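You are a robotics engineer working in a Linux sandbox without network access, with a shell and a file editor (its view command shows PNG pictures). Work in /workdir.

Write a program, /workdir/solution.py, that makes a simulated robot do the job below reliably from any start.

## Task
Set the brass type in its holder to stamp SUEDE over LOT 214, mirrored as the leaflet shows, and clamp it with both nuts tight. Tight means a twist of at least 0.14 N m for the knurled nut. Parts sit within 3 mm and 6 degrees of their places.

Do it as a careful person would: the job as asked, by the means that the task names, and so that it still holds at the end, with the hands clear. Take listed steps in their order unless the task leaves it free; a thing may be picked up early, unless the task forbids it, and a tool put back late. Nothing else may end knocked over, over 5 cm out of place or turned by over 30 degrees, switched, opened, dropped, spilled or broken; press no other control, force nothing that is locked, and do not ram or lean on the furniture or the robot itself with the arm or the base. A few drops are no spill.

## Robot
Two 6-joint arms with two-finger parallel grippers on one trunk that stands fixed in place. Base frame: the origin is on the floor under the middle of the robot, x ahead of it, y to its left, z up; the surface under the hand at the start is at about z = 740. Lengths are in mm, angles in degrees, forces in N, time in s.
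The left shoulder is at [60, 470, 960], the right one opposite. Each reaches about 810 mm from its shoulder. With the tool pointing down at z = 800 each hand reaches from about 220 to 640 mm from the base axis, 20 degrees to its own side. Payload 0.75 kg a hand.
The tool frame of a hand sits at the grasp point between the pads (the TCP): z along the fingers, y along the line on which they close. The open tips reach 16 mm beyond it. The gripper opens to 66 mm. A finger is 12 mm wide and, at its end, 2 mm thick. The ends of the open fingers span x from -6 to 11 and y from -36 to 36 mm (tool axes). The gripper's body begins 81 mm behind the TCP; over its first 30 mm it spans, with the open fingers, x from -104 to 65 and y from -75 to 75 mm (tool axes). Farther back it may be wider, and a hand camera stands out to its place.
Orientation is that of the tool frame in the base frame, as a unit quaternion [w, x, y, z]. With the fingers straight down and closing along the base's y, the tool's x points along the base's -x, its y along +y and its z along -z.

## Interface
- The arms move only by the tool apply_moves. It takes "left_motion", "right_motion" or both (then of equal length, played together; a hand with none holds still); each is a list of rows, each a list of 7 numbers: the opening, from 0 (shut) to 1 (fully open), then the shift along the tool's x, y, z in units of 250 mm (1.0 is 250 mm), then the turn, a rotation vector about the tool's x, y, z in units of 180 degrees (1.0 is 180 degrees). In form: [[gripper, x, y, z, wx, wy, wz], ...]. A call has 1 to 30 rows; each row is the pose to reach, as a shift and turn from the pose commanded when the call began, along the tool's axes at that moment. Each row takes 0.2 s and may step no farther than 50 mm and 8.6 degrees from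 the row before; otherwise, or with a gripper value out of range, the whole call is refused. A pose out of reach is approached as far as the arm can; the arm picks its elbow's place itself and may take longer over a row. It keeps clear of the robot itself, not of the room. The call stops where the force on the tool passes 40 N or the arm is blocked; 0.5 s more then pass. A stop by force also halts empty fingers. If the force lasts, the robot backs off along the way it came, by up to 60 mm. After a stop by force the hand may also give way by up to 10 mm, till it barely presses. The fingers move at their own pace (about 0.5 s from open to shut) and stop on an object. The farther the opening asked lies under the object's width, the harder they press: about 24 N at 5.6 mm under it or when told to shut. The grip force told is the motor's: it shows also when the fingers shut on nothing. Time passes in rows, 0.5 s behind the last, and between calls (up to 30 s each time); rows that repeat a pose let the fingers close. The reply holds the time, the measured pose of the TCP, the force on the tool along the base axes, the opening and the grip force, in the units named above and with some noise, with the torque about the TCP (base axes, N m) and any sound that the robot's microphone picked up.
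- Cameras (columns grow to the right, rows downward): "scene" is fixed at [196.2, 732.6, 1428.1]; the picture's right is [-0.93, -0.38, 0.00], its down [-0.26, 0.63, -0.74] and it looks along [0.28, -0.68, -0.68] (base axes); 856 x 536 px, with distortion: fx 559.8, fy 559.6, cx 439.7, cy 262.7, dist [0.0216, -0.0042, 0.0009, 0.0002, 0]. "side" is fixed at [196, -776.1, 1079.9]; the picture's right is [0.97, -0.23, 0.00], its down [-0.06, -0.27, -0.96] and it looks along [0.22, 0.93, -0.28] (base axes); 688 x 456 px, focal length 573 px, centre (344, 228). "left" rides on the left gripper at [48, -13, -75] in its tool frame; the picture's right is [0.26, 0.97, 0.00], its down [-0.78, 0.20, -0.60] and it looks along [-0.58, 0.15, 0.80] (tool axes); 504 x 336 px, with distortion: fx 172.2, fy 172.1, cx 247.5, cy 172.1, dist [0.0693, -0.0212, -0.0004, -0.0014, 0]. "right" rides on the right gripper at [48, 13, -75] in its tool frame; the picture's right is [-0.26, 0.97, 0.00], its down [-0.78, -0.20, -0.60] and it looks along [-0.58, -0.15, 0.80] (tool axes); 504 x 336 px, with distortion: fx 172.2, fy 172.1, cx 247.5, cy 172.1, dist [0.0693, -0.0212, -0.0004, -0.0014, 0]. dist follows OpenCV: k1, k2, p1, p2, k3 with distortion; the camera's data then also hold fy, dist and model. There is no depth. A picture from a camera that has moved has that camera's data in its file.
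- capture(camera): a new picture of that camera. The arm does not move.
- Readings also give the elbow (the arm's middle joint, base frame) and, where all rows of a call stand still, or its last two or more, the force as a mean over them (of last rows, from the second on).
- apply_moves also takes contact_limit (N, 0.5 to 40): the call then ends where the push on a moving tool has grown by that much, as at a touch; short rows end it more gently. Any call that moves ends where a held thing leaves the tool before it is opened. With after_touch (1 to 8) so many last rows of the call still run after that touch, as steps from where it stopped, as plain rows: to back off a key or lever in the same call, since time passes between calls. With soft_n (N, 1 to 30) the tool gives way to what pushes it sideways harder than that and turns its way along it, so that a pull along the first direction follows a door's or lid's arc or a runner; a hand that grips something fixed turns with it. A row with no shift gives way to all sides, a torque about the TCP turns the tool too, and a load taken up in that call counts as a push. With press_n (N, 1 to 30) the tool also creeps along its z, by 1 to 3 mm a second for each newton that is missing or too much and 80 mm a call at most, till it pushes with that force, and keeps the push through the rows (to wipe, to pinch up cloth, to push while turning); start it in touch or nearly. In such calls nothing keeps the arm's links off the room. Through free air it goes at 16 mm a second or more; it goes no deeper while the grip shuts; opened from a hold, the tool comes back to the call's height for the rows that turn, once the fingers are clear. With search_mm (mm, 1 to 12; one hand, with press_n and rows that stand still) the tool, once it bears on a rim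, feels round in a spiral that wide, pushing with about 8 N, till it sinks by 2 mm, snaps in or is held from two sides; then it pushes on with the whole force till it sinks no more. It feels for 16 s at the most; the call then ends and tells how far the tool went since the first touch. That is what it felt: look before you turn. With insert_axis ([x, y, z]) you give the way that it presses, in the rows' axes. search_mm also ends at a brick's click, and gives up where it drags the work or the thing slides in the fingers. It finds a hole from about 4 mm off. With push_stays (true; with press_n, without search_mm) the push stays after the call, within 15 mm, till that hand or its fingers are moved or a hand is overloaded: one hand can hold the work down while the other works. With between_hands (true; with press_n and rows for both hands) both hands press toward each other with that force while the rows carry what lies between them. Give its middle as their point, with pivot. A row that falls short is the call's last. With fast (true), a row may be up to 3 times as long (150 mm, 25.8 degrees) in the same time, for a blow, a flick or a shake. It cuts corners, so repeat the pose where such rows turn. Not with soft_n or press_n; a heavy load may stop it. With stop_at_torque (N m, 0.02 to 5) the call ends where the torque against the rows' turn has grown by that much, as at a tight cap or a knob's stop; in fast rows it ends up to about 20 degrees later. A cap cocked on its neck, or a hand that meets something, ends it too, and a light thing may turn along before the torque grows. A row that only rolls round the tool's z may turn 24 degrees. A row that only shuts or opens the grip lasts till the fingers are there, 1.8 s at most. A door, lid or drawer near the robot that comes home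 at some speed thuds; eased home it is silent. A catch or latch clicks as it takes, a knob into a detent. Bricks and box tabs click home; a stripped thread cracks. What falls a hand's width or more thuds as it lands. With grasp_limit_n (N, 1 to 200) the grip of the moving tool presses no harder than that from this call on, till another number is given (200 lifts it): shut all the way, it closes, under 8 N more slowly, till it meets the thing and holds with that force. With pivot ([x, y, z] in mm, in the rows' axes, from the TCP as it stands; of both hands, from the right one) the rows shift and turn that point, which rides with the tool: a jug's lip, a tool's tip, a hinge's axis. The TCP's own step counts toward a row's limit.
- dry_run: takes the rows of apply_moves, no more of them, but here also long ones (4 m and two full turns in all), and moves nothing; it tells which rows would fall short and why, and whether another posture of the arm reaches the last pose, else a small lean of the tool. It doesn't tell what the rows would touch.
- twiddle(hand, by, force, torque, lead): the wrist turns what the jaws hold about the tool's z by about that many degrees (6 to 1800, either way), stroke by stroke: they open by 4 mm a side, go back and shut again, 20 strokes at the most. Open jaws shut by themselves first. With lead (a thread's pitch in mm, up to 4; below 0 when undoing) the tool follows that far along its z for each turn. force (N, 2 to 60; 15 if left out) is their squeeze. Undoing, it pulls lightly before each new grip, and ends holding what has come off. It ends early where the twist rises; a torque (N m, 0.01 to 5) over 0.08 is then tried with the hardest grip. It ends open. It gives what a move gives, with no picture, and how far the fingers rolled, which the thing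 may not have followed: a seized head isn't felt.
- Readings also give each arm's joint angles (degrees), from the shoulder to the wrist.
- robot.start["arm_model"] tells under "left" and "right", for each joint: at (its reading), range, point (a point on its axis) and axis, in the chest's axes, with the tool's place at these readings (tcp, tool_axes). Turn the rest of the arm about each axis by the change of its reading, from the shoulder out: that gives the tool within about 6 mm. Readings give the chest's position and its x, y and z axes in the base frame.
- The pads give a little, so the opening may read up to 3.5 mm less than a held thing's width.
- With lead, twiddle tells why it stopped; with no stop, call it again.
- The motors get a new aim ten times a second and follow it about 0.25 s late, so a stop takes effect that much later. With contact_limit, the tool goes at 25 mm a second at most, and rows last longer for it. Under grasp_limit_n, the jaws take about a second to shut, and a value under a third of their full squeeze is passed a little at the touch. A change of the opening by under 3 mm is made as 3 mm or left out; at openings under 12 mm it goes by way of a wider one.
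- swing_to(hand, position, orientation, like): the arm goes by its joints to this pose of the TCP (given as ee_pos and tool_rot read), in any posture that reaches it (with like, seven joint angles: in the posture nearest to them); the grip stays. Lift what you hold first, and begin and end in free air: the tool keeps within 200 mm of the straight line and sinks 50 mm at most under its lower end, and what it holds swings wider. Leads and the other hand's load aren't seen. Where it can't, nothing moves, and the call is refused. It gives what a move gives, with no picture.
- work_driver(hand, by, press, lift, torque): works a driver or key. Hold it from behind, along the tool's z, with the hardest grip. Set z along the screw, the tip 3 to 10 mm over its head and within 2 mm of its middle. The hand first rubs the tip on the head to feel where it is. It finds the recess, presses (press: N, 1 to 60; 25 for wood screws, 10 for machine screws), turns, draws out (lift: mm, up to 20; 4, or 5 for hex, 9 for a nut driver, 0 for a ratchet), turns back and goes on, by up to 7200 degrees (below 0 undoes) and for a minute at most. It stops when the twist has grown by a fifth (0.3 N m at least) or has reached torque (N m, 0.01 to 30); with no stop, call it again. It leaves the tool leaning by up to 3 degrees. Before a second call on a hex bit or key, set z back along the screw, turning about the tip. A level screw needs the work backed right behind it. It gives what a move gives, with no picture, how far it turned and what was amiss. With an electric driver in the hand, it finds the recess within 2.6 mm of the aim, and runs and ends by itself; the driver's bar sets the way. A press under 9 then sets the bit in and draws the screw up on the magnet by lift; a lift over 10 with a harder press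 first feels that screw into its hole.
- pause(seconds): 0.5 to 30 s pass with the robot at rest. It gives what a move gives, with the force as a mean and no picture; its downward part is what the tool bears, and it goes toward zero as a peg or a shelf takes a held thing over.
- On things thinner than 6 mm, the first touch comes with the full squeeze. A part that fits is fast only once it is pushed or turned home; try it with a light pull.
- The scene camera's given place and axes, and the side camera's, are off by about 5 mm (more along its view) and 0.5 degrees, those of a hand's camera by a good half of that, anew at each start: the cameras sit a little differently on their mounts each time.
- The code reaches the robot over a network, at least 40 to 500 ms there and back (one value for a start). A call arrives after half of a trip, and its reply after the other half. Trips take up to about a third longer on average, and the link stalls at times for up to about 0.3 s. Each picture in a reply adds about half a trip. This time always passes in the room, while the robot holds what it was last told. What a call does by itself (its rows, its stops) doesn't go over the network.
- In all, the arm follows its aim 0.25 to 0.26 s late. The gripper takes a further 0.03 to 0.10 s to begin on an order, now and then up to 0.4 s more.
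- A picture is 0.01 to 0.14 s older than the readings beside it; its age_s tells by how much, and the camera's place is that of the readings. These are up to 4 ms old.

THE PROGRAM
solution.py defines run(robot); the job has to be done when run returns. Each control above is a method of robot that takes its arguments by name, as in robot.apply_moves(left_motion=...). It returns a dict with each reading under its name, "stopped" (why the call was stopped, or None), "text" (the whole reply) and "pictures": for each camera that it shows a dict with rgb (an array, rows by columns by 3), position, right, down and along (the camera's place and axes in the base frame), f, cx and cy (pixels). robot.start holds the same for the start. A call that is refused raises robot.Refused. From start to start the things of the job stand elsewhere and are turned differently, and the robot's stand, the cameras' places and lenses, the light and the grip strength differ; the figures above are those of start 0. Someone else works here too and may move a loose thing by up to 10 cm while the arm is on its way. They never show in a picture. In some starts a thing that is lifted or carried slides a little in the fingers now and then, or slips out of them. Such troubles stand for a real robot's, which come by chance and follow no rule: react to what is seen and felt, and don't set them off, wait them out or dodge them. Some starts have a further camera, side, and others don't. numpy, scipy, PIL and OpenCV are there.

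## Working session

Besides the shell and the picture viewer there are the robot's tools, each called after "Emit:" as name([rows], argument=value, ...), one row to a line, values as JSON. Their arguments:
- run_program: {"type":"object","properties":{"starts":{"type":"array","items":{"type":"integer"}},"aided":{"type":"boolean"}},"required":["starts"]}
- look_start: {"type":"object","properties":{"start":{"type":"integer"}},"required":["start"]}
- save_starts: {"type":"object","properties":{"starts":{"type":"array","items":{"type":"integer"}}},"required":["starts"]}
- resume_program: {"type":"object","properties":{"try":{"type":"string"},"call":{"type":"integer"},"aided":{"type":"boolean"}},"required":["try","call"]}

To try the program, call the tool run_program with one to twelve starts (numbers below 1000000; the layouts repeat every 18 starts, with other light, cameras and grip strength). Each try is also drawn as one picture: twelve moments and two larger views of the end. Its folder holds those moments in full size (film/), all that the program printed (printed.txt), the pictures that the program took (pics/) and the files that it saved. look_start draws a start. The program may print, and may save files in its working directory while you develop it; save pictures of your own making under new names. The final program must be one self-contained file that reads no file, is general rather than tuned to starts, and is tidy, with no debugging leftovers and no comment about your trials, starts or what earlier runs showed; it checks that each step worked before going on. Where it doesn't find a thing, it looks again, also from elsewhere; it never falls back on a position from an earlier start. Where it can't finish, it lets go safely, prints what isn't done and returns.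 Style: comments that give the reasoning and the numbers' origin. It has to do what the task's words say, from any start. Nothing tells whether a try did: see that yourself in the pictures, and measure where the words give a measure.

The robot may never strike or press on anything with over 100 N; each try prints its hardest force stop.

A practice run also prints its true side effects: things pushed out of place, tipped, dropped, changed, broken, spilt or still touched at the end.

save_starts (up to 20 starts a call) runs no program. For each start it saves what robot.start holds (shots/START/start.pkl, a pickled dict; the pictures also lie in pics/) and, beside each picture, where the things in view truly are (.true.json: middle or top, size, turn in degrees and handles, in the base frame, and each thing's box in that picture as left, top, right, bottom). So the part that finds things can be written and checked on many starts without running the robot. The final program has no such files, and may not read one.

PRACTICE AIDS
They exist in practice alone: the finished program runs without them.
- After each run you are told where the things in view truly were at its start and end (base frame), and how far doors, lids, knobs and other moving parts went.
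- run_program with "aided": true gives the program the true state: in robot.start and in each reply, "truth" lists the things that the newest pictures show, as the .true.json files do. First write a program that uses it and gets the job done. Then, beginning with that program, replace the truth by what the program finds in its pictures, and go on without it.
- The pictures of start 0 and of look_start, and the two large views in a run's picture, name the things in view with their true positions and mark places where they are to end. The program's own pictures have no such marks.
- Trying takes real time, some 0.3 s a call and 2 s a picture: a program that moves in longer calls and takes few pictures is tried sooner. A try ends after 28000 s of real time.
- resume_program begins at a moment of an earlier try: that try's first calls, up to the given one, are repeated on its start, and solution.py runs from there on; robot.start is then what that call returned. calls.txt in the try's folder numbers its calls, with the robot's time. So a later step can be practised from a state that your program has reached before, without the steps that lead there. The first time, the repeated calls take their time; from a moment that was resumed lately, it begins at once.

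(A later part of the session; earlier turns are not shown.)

```bash
cd /workdir && cat src/45_fit.py src/50_find.py src/55_layout.py
```

```text
# ---------------------------------------------------------------- fitting shapes to pictures

def edge_offsets(view, shape, T, reach):
    """For each visible mark: how far the strongest nearby edge lies from it (px), how clear
    that edge is (0 to 1), the mark's place, and its pixel shift per mm of movement."""
    marks = shape.marks[~shape.hides(shape.marks[:, :3], apply(inv(T), view.eye))]
    points = apply(T, marks[:, :3])
    uv = view.pixels(points)
    keep = view.sees(uv)
    points, uv, marks = points[keep], uv[keep], marks[keep]
    if len(points) < 4:
        return np.zeros(0), np.zeros(0), np.zeros((0, 3)), np.zeros((0, 3))
    shifts = (view.pixels(points[:, None] + 0.1 * np.eye(3)) - uv[:, None]) / 0.1
    along = unit(np.einsum("ni,nij->nj", marks[:, 3:] @ T[:3, :3].T, shifts))
    normal = along[:, ::-1] * [1, -1]
    steps = np.arange(-reach - 1.5, reach + 1.6, 0.5)
    line = uv[:, None] + steps[:, None] * normal[:, None]
    colour = sum(sample(view.tone, line + k * along[:, None]) for k in (-1, 0, 1)) / 3
    contrast = norm(colour[:, 4:] - colour[:, :-4], axis=-1) * view.sees(line[:, 2:-2])
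    steps, middle = steps[3:-3], contrast[:, 1:-1]
    peaks = middle * (middle >= contrast[:, :-2]) * (middle >= contrast[:, 2:])
    best = np.argmax(peaks * np.exp(-(steps / reach) ** 2), axis=1)
    rows = np.arange(len(best))
    before, top, after = (contrast[rows, best + k] for k in range(3))
    offset = steps[best] + 0.25 * (before - after) / np.minimum(before - 2 * top + after, -1e-6)
    clarity = peaks[rows, best] ** 2 / (peaks[rows, best] ** 2 + 2.0 ** 2)
    return offset.clip(-reach, reach), clarity, points, np.einsum("nij,nj->ni", shifts, normal)


# How far a pose may be off: mm along three axes, then degrees about them.
FLAT, LOOSE = (4, 4, 0.1, 0.1, 0.1, 12), (4, 4, 3, 12, 12, 12)


def refine(views, shape, T, freedom, reaches=(6, 5, 4, 3, 2, 2), axes=None):
    """Moves a shape onto the edges in the views; returns its pose and how well they match.

    `freedom` counts in the shape's own axes unless others are given.
    """
    start, R = T, T[:3, :3] if axes is None else axes
    spread = np.maximum(np.r_[freedom[:3], rad(freedom[3:])], 1e-5)
    for reach in reaches:
        offset, clarity, points, gain = map(np.concatenate, zip(
            *(edge_offsets(view, shape, T, reach) for view in views)))
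        if len(offset) < 10:
            return start, 0.0
        J = np.c_[gain @ R, np.cross(points - T[:3, 3], gain) @ R]
        moved = np.r_[(T - start)[:3, 3] @ R, turn_of(T[:3, :3] @ start[:3, :3].T) @ R]
        step = np.zeros(6)
        for _ in range(3):
            w = clarity / (1 + ((offset - J @ step) / (0.4 * reach)) ** 2) ** 2
            step = np.linalg.solve((J.T * w) @ J + np.diag(spread ** -2),
                                   J.T @ (w * offset) - moved / spread ** 2)
        T = pose(T[:3, 3] + R @ step[:3], turn(R @ step[3:]) @ T[:3, :3])
    return T, np.mean(clarity * np.exp(-(offset - J @ step) ** 2 / 1.5))


# ---------------------------------------------------------------- finding things from above

class Plan:
    """A raster over the table; rows run along y, columns along x."""

    def __init__(self, low, high, cell):
        self.cell = cell
        self.xy = np.stack(np.meshgrid(*(np.arange(a, b, cell) for a, b in zip(low, high))), -1)

    def at_height(self, z):
        return np.dstack([self.xy, np.full(self.xy.shape[:2], z)])

    def painted(self, views, material, z, screen=None):
        """The share of a material at height z; near and steep views count most."""
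        points, total, weight = self.at_height(z), 0, 1e-12
        for view in views:
            uv, sight = view.pixels(points), view.eye - points
            w = view.sees(uv) * (100 * sight[..., 2] / (sight ** 2).sum(-1)) ** 4
            if screen:
                w *= ~screen.hides(points.reshape(-1, 3), view.eye).reshape(w.shape)
            total, weight = total + w * sample(view.classes[material], uv), weight + w
        return (total / weight / 255).astype(np.float32)

    def mean_over(self, shares, outline):
        """For each cell, the mean of the shares within an outline about it."""
        half = int(abs(outline).max() / self.cell) + 1
        kernel = np.zeros((2 * half + 1, 2 * half + 1), np.uint8)
        cv2.fillPoly(kernel, [np.int32((outline / self.cell + half) * 16)], 1, shift=4)
        return cv2.filter2D(shares, -1, np.float32(kernel / kernel.sum()), borderType=cv2.BORDER_CONSTANT)

    def best_place(self, patches, yaws, allowed, z):
        """The pose at which patches (shares, weight, x0, x1, y0, y1) sum highest, and that sum."""
        best = -np.inf, None
        for degrees in yaws:
            R = about(Z, degrees)
            score = allowed * sum(weight * self.mean_over(shares, rectangle(*span) @ R[:2, :2].T)
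                                  for shares, weight, *span in patches)
            if score.max() > best[0]:
                best = score.max(), pose([*self.xy.reshape(-1, 2)[score.argmax()], z], R)
        return best[::-1]

    def spots(self, layers, allowed, least):
        """Places, best first, where a patch the size of a piece stands out in one of the layers."""
        score, ring = 0, circle(44, corners=16)
        for shares in layers:
            round_it = np.array([self.mean_over(shares, circle(10, *xy)) for xy in ring])
            strip = np.minimum(round_it[:8], round_it[8:]).max(0)       # goes on at both sides
            score = np.maximum(score, self.mean_over(shares, circle(16)) - np.maximum(round_it.mean(0), strip))
        score = cv2.GaussianBlur(score, (0, 0), 3 / self.cell)
        peaks = allowed & (score > least) & (score == ndimage.maximum_filter(score, int(24 / self.cell)))
        return list(self.xy[peaks][np.argsort(-score[peaks])])


def windows(image, size):
    """All size x size cuts of a square image, one to a row, and each one's offset in cells."""
    cuts = np.lib.stride_tricks.sliding_window_view(image, (size, size))
    steps = np.arange(len(cuts)) - (len(cuts) - 1) / 2
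    return np.float32(cuts.reshape(-1, size * size)), np.stack(np.meshgrid(steps, steps), -1).reshape(-1, 2)


def square(size, cell):
    steps = (np.arange(size) - (size - 1) / 2) * cell
    return np.dstack([*np.meshgrid(steps, steps), np.zeros((size, size))])


# ---- types, by their glyphs

def face_picture(views, T, size, cell):
    """How pale the plane of a type's face is, averaged over the views that show it."""
    points, total, weight = apply(T, square(size, cell) + FACE * Z), 0, 1e-9
    for view in views:
        uv, sight = view.pixels(points), view.eye - T[:3, 3]
        w = view.sees(uv) * max(100 * sight @ T[:3, 2] / (sight @ sight), 0) ** 4
        total, weight = total + w * (sample(view.rgb, uv) @ [0, 1, -0.6]), weight + w
    return total / weight


@functools.lru_cache(None)
def stencil(name, degrees, size, cell):
    """A glyph with zero mean and unit norm over its face, and that face."""
    R, drawn = about(Z, degrees)[:2, :2], []
    for loops in (GLYPHS[name], [rectangle(0.9 - WIDTH[name] / 2, WIDTH[name] / 2 - 0.9, -7.3, 7.3)]):
        fine = np.zeros((6 * size, 6 * size), np.float32)
        cv2.fillPoly(fine, [np.int32((loop @ R.T / cell + size / 2) * 6) for loop in loops], 1)
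        drawn.append(cv2.resize(cv2.GaussianBlur(fine, (0, 0), 2 / cell), (size, size),
                                interpolation=cv2.INTER_AREA).ravel())
    glyph, face = drawn[0], np.float32(drawn[1] > 0.5)
    return unit((glyph - glyph @ face / face.sum()) * face), face


def likeness(cuts, choices, size, cell):
    """Correlation of each cut with each (name, degrees); faint pictures count less."""
    glyphs, faces = (np.array(a).T for a in zip(*(stencil(*c, size, cell) for c in choices)))
    area = faces.sum(0)
    return cuts @ glyphs / np.sqrt(cuts ** 2 @ faces - (cuts @ faces) ** 2 / area + 5 ** 2 * area)


def glyph_match(views, name, T):
    return likeness(face_picture(views, T, 56, 0.4).reshape(1, -1), [(name, 0)], 56, 0.4).item()


def read_face(views, T, yaws, freedom):
    """The type whose face lies in the plane of T's and within 9 mm of it, scored by its glyph."""
    choices = [(name, degrees) for name in SORTS for degrees in yaws]
    cuts, offsets = windows(face_picture(views, T, 56, 0.75), 32)
    scores = likeness(cuts, choices, 32, 0.75)
    found = []
    for k in np.argsort(-scores.max(0))[:6]:
        name, degrees = choices[k]
        guess = T @ pose([*offsets[scores[:, k].argmax()] * 0.75, 0], about(Z, degrees))
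        for flip in (0, 180) if name == "S" else (0,):      # an S nearly fits upside down
            fitted = refine(views, SHAPES[name], guess @ pose(R=about(Z, flip)), freedom, (3, 2, 2, 2))[0]
            found.append(Thing(name, fitted, score=glyph_match(views, name, fitted)))
    return max(found, key=lambda thing: thing.score)


# ---- anything in any posture, by its outline

def resting_ups(shape):
    """The directions, in its own axes, that point up when a shape lies on a flat top."""
    if len(shape.parts) == 1:
        return [Z, X]
    foot, body = shape.parts
    return [Z, X, unit(np.array([0, body.z1 - foot.z1, -(FOOT - BODY) / 2])), -Z]


def resting(shape, up, xy, ground, degrees=0):
    """The pose with that direction up and the lowest point on the ground."""
    axis = np.cross(up, Z) if abs(up[2]) < 0.999 else X
    R = about(Z, degrees) @ turn(unit(axis) * np.arccos(np.clip(up[2], -1, 1)))
    return pose([*xy, ground - (shape.corners @ up).min()], R)


def leaning_ups(shape):
    """Further directions, about 22 degrees apart; a half turn about z changes no outline."""
    if len(shape.parts) == 1:
        return [about(Y, a) @ Z for a in (22, 45, 68)]
    return [about(Z, b) @ about(Y, a) @ Z for a, count in ((22, 3), (45, 6), (68, 8), (90, 8), (112, 8), (135, 4))
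            for b in np.arange(count) * 180 / count]


def colours(views, thing):
    """The share of each material on a thing, over the views that show it."""
    points = np.vstack([solid.mean(0) + k * (solid - solid.mean(0)) for solid in thing.solids for k in (0.4, 0.7)])
    pixels = [view.pixels(points) for view in views]
    pixels = [(view, uv[view.sees(uv)]) for view, uv in zip(views, pixels)]
    count = 255 * max(sum(len(uv) for _, uv in pixels), 1)
    return {material: sum(sample(view.classes[material], uv).sum() for view, uv in pixels if len(uv)) / count
            for material in views[0].classes}


def looks_like(views, thing):
    share = colours(views, thing)
    return {"type": share["gold"] > 0.15 and share["brass"] > 0.4,
            "nut": share["steel"] > 0.5 and share["gold"] < 0.15,
            "spacer": share["grey"] > 0.2 and share["gold"] < 0.15,
            "bar": max(share["blue"], share["mat"]) > 0.6}[thing.kind]


def outline_scores(views, shape, material, poses):
    """How well each pose's outline, shifted by up to 10 mm, covers the material; and the shifts."""
    centre, size, cell, scores = poses[0][:3, 3], 48, 1.25, 0
    corners = [np.array([apply(T, part.corners) for T in poses]) for part in shape.parts]
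    bar = 0.3 if material == "grey" else 0.5        # the spacer's sides mirror the mat
    for view in views:
        uv, eye = view.pixels(square(size + 16, cell) + centre), view.eye - centre
        shares = (sample(view.classes[material], uv) / 255 - bar) * view.sees(uv)
        cuts, offsets = windows(shares * unit(eye)[2], size)
        drawn = np.zeros((len(poses), size, size), np.uint8)
        for part in corners:
            sight = part - view.eye
            flat = (eye[:2] - sight[..., :2] * eye[2] / sight[..., 2:]) / cell + (size - 1) / 2
            for canvas, points in zip(drawn, np.int32(flat * 16)):
                cv2.fillConvexPoly(canvas, cv2.convexHull(points), 1, shift=4)
        scores = scores + cuts @ np.float32(drawn.reshape(len(poses), -1).T)
    return scores, offsets * cell


def find_posture(views, name, xy, grounds):
    """A nut, the spacer or an unread type near xy, however it lies; scored by its edges."""
    shapes = list(BLANKS.values()) if name == "type" else [SHAPES[name]]
    material = {"type": "brass", "spacer": "grey", "nut": "steel"}[name]
    typical, found = shapes[len(shapes) // 2], []
    for ups, keep in ((resting_ups(typical), 5), (leaning_ups(typical), 4)):
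        level = len(ups) == len(resting_ups(typical))
        poses = [resting(typical, up, xy, ground, degrees)
                 for ground in grounds for up in ups for degrees in range(0, 360, 15)]
        scores, offsets = outline_scores(views, typical, material, poses)
        chosen = []
        for k in np.argsort(-scores.max(0)):
            guess = shifted(poses[k], [*offsets[scores[:, k].argmax()], 0])
            if all(abs(guess[:3, :3] - T[:3, :3])[:, 2].max() > 0.3 or abs(guess[2, 3] - T[2, 3]) > 8
                   or (name != "nut" and abs(guess[:3, 0] @ T[:3, 0]) < 0.92) for T in chosen):
                chosen.append(guess)
                if len(chosen) == keep:
                    break
        for guess, shape in itertools.product(chosen, shapes):
            up = guess[2, :3]
            guess = shifted(guess, Z * ((typical.corners @ up).min() - (shape.corners @ up).min()))
            T, score = refine(views, shape, guess, FLAT if level else LOOSE, axes=np.eye(3))
            found.append(Thing(name, T, shape, score * (1 if level else 0.85)))
    return max(found, key=lambda thing: thing.score)


def fallen_bars(views, places):
    """Poses for a bar that lies or leans anyhow near those places: blue on it, none round it.

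    Of many random guesses the best are kept and varied, by less each time.
    """
    face = np.array([(x, y, BAR_HEIGHT / 2) for x in np.linspace(-90, 90, 13) for y in (-6, 6)])
    ring = outline_marks(rectangle(-101, 101, -17, 17), 0, 16)[:, :3]
    weights = np.r_[np.ones(len(face)), np.full(len(ring), -0.7)]
    random, count, found = np.random.default_rng(0), 6000, []
    for _ in range(3):
        guesses = np.c_[random.choice(places, count),       # then height, heading and slope
                        random.uniform([MAT_Z, 0, -25], [MAT_Z + 45, 180, 25], (count, 3))]
        for spread in 8 * 0.8 ** np.arange(12):
            guesses[:, 2] = np.maximum(guesses[:, 2], MAT_Z + 2 + 95 * abs(np.sin(rad(guesses[:, 4]))))
            R = Rotation.from_euler("ZY", guesses[:, 3:], True).as_matrix()
            points, score = np.vstack([face, ring]) @ R.transpose(0, 2, 1) + guesses[:, None, :3], 0
            for view in views:
                uv = view.pixels(points)
                score = score + (sample(view.classes["blue"], uv) * view.sees(uv)) @ weights
            best = np.argsort(-score)[:40]
            T = pose(guesses[best[0], :3], R[best[0]])
            guesses = np.repeat(guesses[best], 20, 0) + random.normal(0, spread, (800, 5)) * [1, 1, 1, 0.5, 0.5]
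        found.append(T)
    return found


# ---------------------------------------------------------------- the bench's layout

def leaflet_shape():
    """An A3 sheet that leans back by 16 degrees, as a wedge: x back, y up, z along its edge."""
    wedge = Prism(np.array([[-4.0, 0], [140, 0], [140, 300], [78, 300]]), -213, 213)
    return Shape([wedge], [wedge.edges(50)])


class Layout:
    """The mat and what stays where it is on it, found in pictures from above."""

    def __init__(self, views):
        eyes = np.array([view.eye for view in views])
        plan = Plan(eyes.min(0)[:2] - [120, 200], eyes.max(0)[:2] + [420, 200], 2.0)
        x, y = plan.xy.transpose(2, 0, 1)

        mat = plan.painted(views, "mat", MAT_Z)
        parts, _ = ndimage.label(ndimage.binary_opening(mat > 0.6, iterations=2))
        areas = np.bincount(parts.ravel())
        cells = plan.xy[(areas[parts] > 0.1 * areas[1:].max(initial=0)) & (parts > 0)]
        if len(cells) < 10000:
            raise Trouble("the mat is not in view")
        self.low, self.high = np.percentile(cells, [0.3, 99.7], axis=0) + [[-1], [1]]
        self.middle = (self.low + self.high) / 2
        on_mat = (abs(plan.xy - self.middle) < (self.high - self.low) / 2).all(-1)

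        # The leaflet's white front edge is 420 mm long, with mat before it and at both ends.
        paper = plan.painted(views, "grey", MAT_Z + 3)
        front, score = plan.best_place(
            [(paper, 1, 0, 14, -210, 210), (paper, -1, -12, 0, -210, 210),
             (paper, -0.25, 0, 14, 210, 230), (paper, -0.25, 0, 14, -230, -210)],
            np.arange(-15, 15.1), on_mat & (x > self.middle[0]), MAT_Z)
        if score < 0.4:
            raise Trouble("the leaflet is not in view")
        self.leaflet = Thing("leaflet", front @ pose(R=about(X, 90)), leaflet_shape())
        self.front = front

        wood = plan.painted(views, "wood", BOARD_TOP, self.leaflet)
        self.boards = []
        for side in (1, -1):
            T, score = plan.best_place([(wood, 1, -55, 55, -106, 106)], np.arange(-15, 15.1),
                                       on_mat & ((y - self.middle[1]) * side > 0), BOARD_TOP)
            if score > 0.6:
                board = box(-55, 55, -106, 106, MAT_Z - BOARD_TOP, 0)
                shape = Shape([board], [outline_marks(board.outline, 0, 5)])
                self.boards.append(Thing("board", refine(views, shape, T, FLAT)[0], shape))

        # The wall, and the neighbours' places: low things in front, their leaflets behind.
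        (x0, y0), (x1, y1) = self.low, self.high
        blocks = [box(x1, x1 + 300, y0 - 600, y1 + 600, 0, 2000)]
        for start, end in ((y0 - 600, y0 - 75), (y1 + 55, y1 + 600)):
            blocks += [box(x0, x1, start, end, 0, MAT_Z + 60), box(x0 + 300, x1, start, end, 0, MAT_Z + 320)]
        self.fixtures = [self.leaflet, *self.boards,
                         *(Thing("room", np.eye(4), Shape([b], [b.edges(999)])) for b in blocks)]

    def workspace(self, plan, beyond=0):
        """The cells on the mat, or just beside it, that the leaflet leaves free."""
        local = apply(inv(self.front), plan.at_height(MAT_Z))
        return ((plan.xy > self.low + [6, -beyond]).all(-1) & (plan.xy < self.high - [30, -beyond]).all(-1)
                & ((local[..., 0] < -12) | (abs(local[..., 1]) > 220)))

    def inside_board(self, xy):
        """How far points lie within a board's outline; negative outside."""
        return np.max([-board.beside(xy) for board in self.boards] + [np.full(np.shape(xy)[:-1], -99)], axis=0)

    def find_holder(self, views):
        plan = Plan(self.low, self.high, 2.0)
        red, grey = (plan.painted(views, name, HOLDER_TOP, self.leaflet) for name in ("red", "grey"))
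        T, score = plan.best_place([(red, 1, -40, 40, -43, -35), (grey, 0.5, -95, 95, -30, 38)],
                                   range(0, 360, 5), self.workspace(plan), HOLDER_TOP)
        T, match = refine(views, SHAPES["holder"], T, FLAT)
        return Thing("holder", T, score=match) if score > 0.6 else None

    def find_bar(self, views):
        """On its rest, or wherever else it fits clearly better."""
        plan = Plan(self.low - [30, 80], self.high + [0, 80], 2.0)
        free, blue = self.workspace(plan, 45), plan.painted(views, "blue", BAR_ON_REST, self.leaflet)
        T, share = plan.best_place([(blue, 2, -95, 95, -10, 10), (blue, -1, -105, 105, -20, 20)],
                                   range(0, 180, 3), free, BAR_ON_REST)
        guesses = [(T, FLAT, 1)] * int(share > 0.4)
        for z in (MAT_Z + 5, HOLDER_TOP + 10):
            blue = np.maximum(blue, plan.painted(views, "blue", z, self.leaflet))
        if (free & (blue > 0.4)).any():
            guesses += [(T, LOOSE, 0.85) for T in fallen_bars(views, plan.xy[free & (blue > 0.4)])]
        found = []
        for T, freedom, credit in guesses:
            T, match = refine(views, SHAPES["bar"], T, freedom, (9, 6, 5, 4, 3, 2, 2))
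            found.append(Thing("bar", T, score=match * credit))
        return max(found, key=lambda bar: bar.score, default=None)
```

```bash
cd /workdir && cat src/60_bench.py
```

```text
# ---------------------------------------------------------------- moving about and looking

TRAVEL_Z = MAT_Z + 50       # 8 mm over the tallest thing: type set in the holder
LEANING_Z = MAT_Z + 90      # and over the end of a fallen bar that leans on that
EDGE_ZONE = 125             # twice the height of travel, from the mat's front edge
STOCK = {"bar": 1, "nut": 2, "type": 13, "spacer": 1}       # 11 sorts for the job and 2 spares
# Scores of an outline's fit: the right one gets 0.4 to 0.7, chance edges get up to 0.4.
SURE, DOUBTFUL = 0.42, 0.27


class Bench:
    """Both arms and what is known of the things on the table."""

    def __init__(self, robot):
        self.robot = robot
        self.arms = [Arm(robot, "left"), Arm(robot, "right")]
        self.layout = self.holder = self.rest = None
        self.loose = []         # types, spacer, bar and nuts that lie about
        self.fitted = []        # what is in or on the holder
        self.active = None      # the one arm that is not parked
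        self.held = None        # what it holds, posed in its tool frame
        self.origin = None      # the tool's pose when it took that
        self.slid = 0           # how far that seems to have slid down since
        self.astray = []        # things that have to be looked for
        self.travel_z = TRAVEL_Z
        self.random = np.random.default_rng(0)

    # ---- keeping clear

    def obstacles(self, skip=()):
        things = [*self.layout.fixtures, self.holder, self.rest, *self.loose, *self.fitted]
        return [thing for thing in things if thing and thing not in skip]

    def room(self, poses, gap, skip=(), load=None):
        """The least clearance (mm, up to 20) of the hand and its load at each of the tool poses."""
        local, extra = hand_points(gap)
        if load is not None:
            local, extra = np.vstack([local, load]), np.r_[extra, np.zeros(len(load))]
        poses = np.reshape(poses, (-1, 4, 4))
        points = local @ poses[:, :3, :3].transpose(0, 2, 1) + poses[:, None, :3, 3]
        least = (points[..., 2] - extra).min(1) - MAT_Z
        low, high = points.min((0, 1)), points.max((0, 1))
        for thing in self.obstacles(skip):
            a, b = thing.corners.min(0) - 26, thing.corners.max(0) + 26
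            if (a < high).all() and (b > low).all():
                rows, columns = np.nonzero(((points > a) & (points < b)).all(-1))
                np.minimum.at(least, rows, thing.distance(points[rows, columns]) - extra[columns])
        return np.minimum(least, 20)

    def grounds(self, xy):
        """The heights on which something at about xy may rest."""
        board, holder = self.layout.inside_board(xy), -self.holder.beside(xy)
        bar = any(thing.name == "bar" for thing in self.fitted)
        return ([MAT_Z] * int(max(board, holder) < 12) + [BOARD_TOP] * int(board > -12)
                + [HOLDER_TOP] * int(holder > -8)
                + [HOLDER_TOP + (BAR_HEIGHT if bar else -POCKET_DEPTH)] * int(holder > 8))

    def resting_poses(self, thing, ups):
        """Poses with room for a thing and the fingers, closest together where both arms reach."""
        plan = Plan(self.layout.low + 35, self.layout.high - 35, 8.0)
        free = np.min([other.beside(plan.xy) for other in self.obstacles([thing]) if other.name != "board"], 0) > 32
        depth = self.layout.inside_board(plan.xy)
        reach = np.max([norm(plan.xy - arm.shoulder[:2], axis=-1) for arm in self.arms], 0)
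        half, poses = 72 if thing.name == "bar" else 1, []
        for degrees in range(0, 360, 20 if thing.name == "nut" else 30):
            outline = rectangle(-half, half, -1, 1) @ about(Z, degrees)[:2, :2].T
            fits = np.any([plan.mean_over(np.float32(free & level), outline) > 0.99
                           for level in (depth < -30, depth > 22)], 0)
            xy = plan.xy[fits][np.argsort(reach[fits])]
            for spacing in range(50, 122, 6):
                if len(xy):
                    poses += [resting(thing.shape, up, xy[0], self.grounds(xy[0])[0], degrees) for up in ups]
                    xy = xy[norm(xy - xy[0], axis=1) > spacing]
        return poses

    def load_points(self):
        return self.held and apply(self.held.T, self.held.shape.marks[::3, :3])

    def lowest(self, poses, gap):
        """The height of the lowest point of the hand and its load."""
        points = np.vstack([hand_points(gap)[0]] + ([self.load_points()] if self.held else []))
        return (poses[..., 2, :3] @ points.T).min(-1) + poses[..., 2, 3]

    def hover(self, arm, T, gap=OPEN):
        """The pose over T from which the hand may travel; at the end of its reach, further in."""
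        height = max(self.travel_z + 5 - self.lowest(T, gap), 0)
        inward = unit((arm.shoulder - T[:3, 3]) * [1, 1, 0])
        tops = [shifted(T, height * (Z + slope * inward)) for slope in (0, 0.15, 0.3, 0.6, 1)]
        return max(tops, key=lambda top: min(arm.slack(top) - min(arm.slack(T), 0), -2))

    def rise(self, **options):
        arm = self.active
        for tries in range(4):
            if self.lowest(arm.tool, arm.gap) > self.travel_z:
                return
            arm.line(shifted(self.hover(arm, arm.tool, arm.gap), 4 * tries * Z), ease=False, **options)
        raise Trouble(f"the {arm.name} hand does not come clear")

    def lift(self):
        """A piece tumbles for up to twice the height of its fall, so near the table's edge the
        load rises on a slant away from it, as far as the things behind it allow."""
        arm = self.active
        low, top = shifted(arm.tool, 12 * Z), self.hover(arm, arm.tool, arm.gap)
        inward = self.layout.low[0] + EDGE_ZONE - low[0, 3]
        for share, aside in itertools.product((1, 0.75, 0.5, 0.25), (0, 0.4, -0.4, 0.8, -0.8)) if inward > 10 else ():
            end = shifted(top, inward * share * (X + aside * Y))
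            poses = np.array([between(low, end, s) for s in np.linspace(0.1, 1, 19)])
            if arm.slack(poses).min() > 0 and self.room(poses, arm.gap, load=self.load_points()).min() > 8:
                say('  slant', round(inward), share, aside)  # DEV
                arm.follow(np.vstack([arm.line_path(arm.tool, low, 5), arm.line_path(low, end, 14)]), ease=False)
                break
        self.rise()

    def use(self, arm):
        if self.active not in (None, arm):
            self.park(self.active)
        self.active = arm

    def park(self, arm):
        """Out to its own side, clear of the other arm and of the job."""
        goal = pose([270, arm.side * 410, 930], DOWN)
        if self.layout:
            self.travel(arm, goal, OPEN, ease=False)
        else:
            arm.swing(arm.joints_for(goal), OPEN, ease=False)
        self.active = None

    def travel(self, arm, goal, opening=None, ease=True):
        """Goes to a pose in free air by the lowest clear way, so that a slipping load falls little."""
        self.use(arm)
        self.rise()
        load, gap, start = self.load_points(), max(arm.gap, opening or 0), arm.tool
        ends = np.array([start, goal])
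        margin = min(self.room(ends, gap, load=load).min() - 1, 8)
        floor = min(self.lowest(ends, gap).min() - 0.5, self.travel_z)
        least = min(arm.slack(ends).min(), 0) - 2
        # Beside the leaflet the way in and out is along x, and the wrist has room to turn only
        # in front of the shoulder.
        home = arm.joints_for(pose([340, arm.side * 330, 930], DOWN))
        for by_home, back_a, back_b, lift in sorted(
                itertools.product((0, 1), (0, 70, 160), (0, 70, 160), (0, 15, 35, 70, 120)),
                key=lambda way: np.dot(way, [400, 1, 1, 2])):
            A, B = shifted(start, [-back_a, 0, lift]), shifted(goal, [-back_b, 0, lift])
            if min(arm.slack(A), arm.slack(B)) < least:
                continue
            stops = [arm.joints_for(A), arm.joints_for(B)]
            stops[1:1] = [np.r_[home[:5], q[5]] for q in stops] * by_home
            legs = [arm.swing_path(*pair) for pair in zip(stops, stops[1:])]
            path = np.vstack([arm.line_path(start, A, 30)] * bool(lift or back_a) + legs
                             + [arm.line_path(B, goal, 25)] * bool(lift or back_b))
            if np.isnan(path).any():
                continue
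            poses = np.array([arm.tool_at(q) for q in path])
            if (arm.slack(poses).min() > least and self.lowest(poses, gap).min() > floor
                    and self.room(poses, gap, load=load).min() > margin):
                return arm.follow(path, opening, ease)
        raise Trouble("no clear way for the arm")

    # ---- pictures

    def look_at(self, target, distance=110, earlier=()):
        """A picture of a point from about that far, from another side than the earlier views."""
        count, options = 1500, []
        for arm in self.arms:
            uniform = self.random.uniform
            R = Rotation.from_euler("zyz", np.c_[uniform(-180, 180, count), uniform(0, 42, count),
                                                 uniform(-180, 180, count)], True).as_matrix() @ DOWN
            # The fingers hide the picture's lower half.
            ray = np.c_[uniform(-0.5, 0.5, count), uniform(-0.62, -0.3, count), np.ones(count)]
            ray = np.einsum("nij,nj->ni", R @ arm.camera[:3, :3], unit(ray))
            far = distance * uniform(1, 2, count)
            poses = np.tile(np.eye(4), (count, 1, 1))
            poses[:, :3, :3], poses[:, :3, 3] = R, target - ray * far[:, None] - R @ arm.camera[:3, 3]
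            cost = (1.5 * far / distance + 6 * (ray[:, 2] + 0.85) ** 2 + 0.5 * (arm is not self.active)
                    + 0.3 * abs(arm.joints_for(poses) - arm.q).max(1))
            for view in earlier:
                cost += 2 * np.exp(-np.sum((ray - unit(target - view.eye)) ** 2, 1) / 0.3)
            usable = (arm.slack(poses) > 3) & (poses[:, 2, 3] > self.travel_z + 18) & (ray[:, 2] < -0.55)
            options += [(cost[k], arm, poses[k]) for k in np.flatnonzero(usable)]
        for _, arm, T in sorted(options, key=lambda option: option[0])[:300]:
            if self.lowest(T, OPEN) > self.travel_z + 5 and self.room(T, OPEN) > 9:
                self.travel(arm, T, OPEN)
                return arm.look()
        if distance > 400:
            raise Trouble("no place to look from")
        return self.look_at(target, 1.3 * distance, earlier)

    def look_round(self, target, distance, count, views=()):
        views = list(views)
        for _ in range(count):
            views.append(self.look_at(target, distance, views))
        return views

    def mat_middle(self):
        """Roughly where the mat lies sideways, from the first pictures."""
        ys = []
        for arm in self.arms:
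            view = View(self.robot.start["pictures"][arm.name], arm.gains)
            pixels = np.argwhere(view.classes["mat"])[::20, ::-1]
            if len(pixels):
                rays = unit(view.rays(pixels)) @ view.T[:3, :3].T
                rays = rays[rays[:, 2] < -0.4]
                ys.extend(view.eye[1] + rays[:, 1] * (MAT_Z - view.eye[2]) / rays[:, 2])
        return np.percentile(ys, [1, 99]).mean() if ys else 0.0

    def sweep(self, arm, middle):
        """Pictures of an arm's half of the mat; the turns of the wrist also calibrate the arm."""
        self.use(arm)
        views = []
        for x, out, z, spin, lean in ((340, 330, 890, 0, 0), (390, 300, 880, 25, 25), (420, 250, 870, 100, 0),
                                      (350, 190, 880, -20, 0), (400, 150, 890, -35, 25), (330, 40, 880, 20, 0),
                                      (400, 30, 900, 0, 25), (410, 140, 870, -90, 10), (420, 320, 870, -140, 0)):
            T = pose([x, middle + arm.side * out, z], about(Z, spin * arm.side) @ about(Y, -lean) @ DOWN)
            for _ in range(14):
                if arm.slack(T) > 1:
                    arm.swing(arm.joints_for(T), OPEN, ease=False)
                    views.append(arm.look())
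                    break
                T = shifted(T, 15 * unit((arm.shoulder - T[:3, 3]) * [1, 1, 0]))
        if len(arm.sightings) < 4:
            raise Trouble(f"the {arm.name} camera cannot make out the mat's grid")
        for view in views:
            arm.place(view)
        return views

    def survey(self):
        """Calibrates the arms, maps the table and takes stock."""
        left, right = self.arms
        middle = self.mat_middle()
        for arm in self.arms:
            arm.resync()
        self.park(right)
        first = self.sweep(left, middle)
        right.fit[13:15] = left.fit[13:15]
        second = self.sweep(right, middle)
        self.agree(first, second)
        views = first + second
        self.layout = Layout(views)
        for y in (self.layout.low[1] + 90, self.layout.high[1] - 90):       # beside the leaflet
            views.append(self.look_at(np.array([self.layout.high[0] - 130, y, MAT_Z]), 190))
        self.holder = self.layout.find_holder(views) or self.layout.find_holder(self.look_everywhere())
        if not self.holder:
            raise Trouble("the holder is not in view")
        self.loose = []
        for kind in STOCK:
            self.take_stock(views, kind)

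    def look_everywhere(self):
        """Pictures of the whole mat, from other places each time."""
        (x0, y0), (x1, y1) = self.layout.low, self.layout.high
        targets = [(x, y) for y in np.linspace(y0 + 70, y1 - 70, 4) for x in (x0 + 80, self.layout.front[0, 3] - 70)]
        targets = [(x1 - 130, y0 + 90), *targets, (x1 - 130, y1 - 90)]
        return [self.look_at(np.array([*xy, MAT_Z]), 170) for xy in targets]

    def agree(self, first, second):
        """The grid repeats every 50 mm: shifts the right arm's frame to where both see the same."""
        eyes = np.array([view.eye[:2] for view in first + second]).mean(0)
        plan = Plan(eyes - [100, 250], eyes + [300, 250], 5.0)
        a, b = ([plan.painted(views, name, MAT_Z + 10) for name in ("wood", "red", "gold", "blue")]
                for views in (first, second))
        steps = max(itertools.product((-1, 0, 1), repeat=2),
                    key=lambda s: np.sum(a * np.roll(b, (10 * s[1], 10 * s[0]), (1, 2))))
        self.arms[1].fit[13:15] += 50 * np.array(steps)
        for view in second:
            self.arms[1].place(view)

    # ---- taking stock

    def read_upright(self, views, xy):
        thing = max((read_face(views, pose([*xy, ground + 13]), range(0, 360, 10), FLAT)
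                     for ground in self.grounds(xy)), key=lambda thing: thing.score)
        # A tilted face may pass for another glyph, but then the body's edges do not fit.
        edges = refine(views, thing.shape, thing.T, FLAT, (2,))[1]
        return thing if thing.score > 0.9 and edges > SURE else None

    def recognise(self, views, kind, xy):
        """What the views show of that kind near xy, or None."""
        thing = kind == "type" and self.read_upright(views, xy)
        if thing:
            return thing
        thing = find_posture(views, kind, xy, self.grounds(xy))
        if kind == "type":
            read = read_face(views, thing.T, (0, 180), (2, 2, 2, 5, 5, 5))
            if read.score > 0.85:
                return read
        apart = all(other.distance(thing.at) > 0 for other in self.obstacles(self.loose + self.fitted))
        return thing if thing.score > DOUBTFUL and apart and looks_like(views, thing) else None

    def inspect(self, kind, xy):
        """Looks closely, from further sides as long as there is doubt."""
        views = []
        for count in (2, 1, 1):
            views = self.look_round(np.array([*xy, self.grounds(xy)[0] + 14]), 110, count, views)
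            thing = self.recognise(views, kind, xy)
            if thing and (thing.score > 0.9 or (len(views) > 2 and thing.score > SURE)):
                break
        return thing

    def note(self, thing):
        """Adds a thing to the stock, in place of what was thought to be there and of its own old entry."""
        self.loose = [other for other in self.loose if norm(other.at - thing.at) > 11]
        alike = [other for other in self.loose if other.name == thing.name != "type"]
        if alike and len(alike) >= (2 if thing.name in ("E", "nut") else 1):
            self.loose.remove(min(alike, key=lambda other: norm(other.at - thing.at)))
        self.loose.append(thing)

    def take_stock(self, views, kind, near=None):
        """Adds what is lacking of a kind, from all over the table or from round a point."""
        if kind == "bar":
            bar = self.layout.find_bar(views)
            if bar:
                self.note(bar)
                if abs(bar.at[2] - BAR_ON_REST) < 3:
                    self.rest = Thing("rest", bar.T)
            return
        plan = Plan(self.layout.low - [30, 80], self.layout.high + [0, 80], 2.0)
        free = self.layout.workspace(plan, 45)
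        if near is not None:
            free &= norm(plan.xy - near, axis=-1) < 130
        # These two mirror other things' colours, and are bare until something has been carried.
        for thing in filter(None, (self.holder, self.rest)) if self.origin is None else ():
            free &= thing.beside(plan.xy) > 5
        ground = np.where(self.holder.beside(plan.xy) < 0, HOLDER_TOP, MAT_Z)
        fitted = [solid for thing in self.fitted if thing.name != "bar" for solid in thing.solids]
        views = [view.without(fitted) for view in views]

        def painted(material, z):
            return plan.painted(views, material, ground + z, self.layout.leaflet)

        if kind == "type":
            spots = plan.spots([(painted("gold", 12) + painted("brass", 12)) / 2], free, 0.1)
        elif kind == "nut":
            spots = plan.spots([painted("steel", z) for z in (7, 17)], free, 0.15)
        else:
            spots = plan.spots([painted("grey", z) for z in (9, 20, 30)], free, 0.06)
        spots = [xy for xy in spots if self.unclaimed(xy)][:self.lacking(kind) + 7]
        if near is not None:
            spots.insert(3, near)
        for xy in spots if kind == "type" else []:
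            close = sorted(views, key=lambda view: norm(view.eye - [*xy, MAT_Z]))
            close = [view for view in close if view.sees(view.pixels([[*xy, MAT_Z + 20]]))[0]][:4]
            thing = close and self.unclaimed(xy) and self.read_upright(close, xy)
            if thing:
                self.note(thing)
        doubtful = []
        for xy in spots:
            thing = self.lacking(kind) > 0 and self.unclaimed(xy) and self.inspect(kind, xy)
            say('  spot', kind, xy, thing and (thing.name, thing.at, round(tilt(thing.T)), round(thing.score, 2)))  # DEV
            if thing:
                (self.note if thing.score > SURE else doubtful.append)(thing)
        for thing in sorted(doubtful, key=lambda thing: -thing.score):
            if self.lacking(kind) > 0 and self.unclaimed(thing.at[:2]):
                self.note(thing)

    def search(self, thing):
        """Looks for a thing within the 10 cm by which it may have been moved or have fallen."""
        self.loose, self.fitted = ([other for other in things if other is not thing]
                                   for things in (self.loose, self.fitted))
        if thing.name == "bar":
            self.travel_z = LEANING_Z
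        views = self.look_round(np.array([*thing.at[:2], MAT_Z]), 220 if thing.name == "bar" else 160, 3)
        if thing is not self.holder:
            return self.take_stock(views, thing.kind, thing.at[:2])
        found = self.layout.find_holder(views) or self.layout.find_holder(self.look_everywhere())
        if not found:
            raise Lost(thing)
        self.move_holder(found.T)

    def search_everywhere(self, kind):
        self.loose = [thing for thing in self.loose if thing.kind != kind]
        self.take_stock(self.look_everywhere(), kind)

    def move_holder(self, T):
        for thing in self.fitted:
            thing.T = T @ inv(self.holder.T) @ thing.T
        self.holder.T = T

    def unclaimed(self, xy):
        return all(thing.beside(xy) > 5 for thing in self.loose) and all(
            thing.beside(xy) > 0 for thing in self.fitted if thing.name != "bar")

    def lacking(self, kind):
        return STOCK[kind] - sum(thing.kind == kind for thing in self.loose + self.fitted)
```

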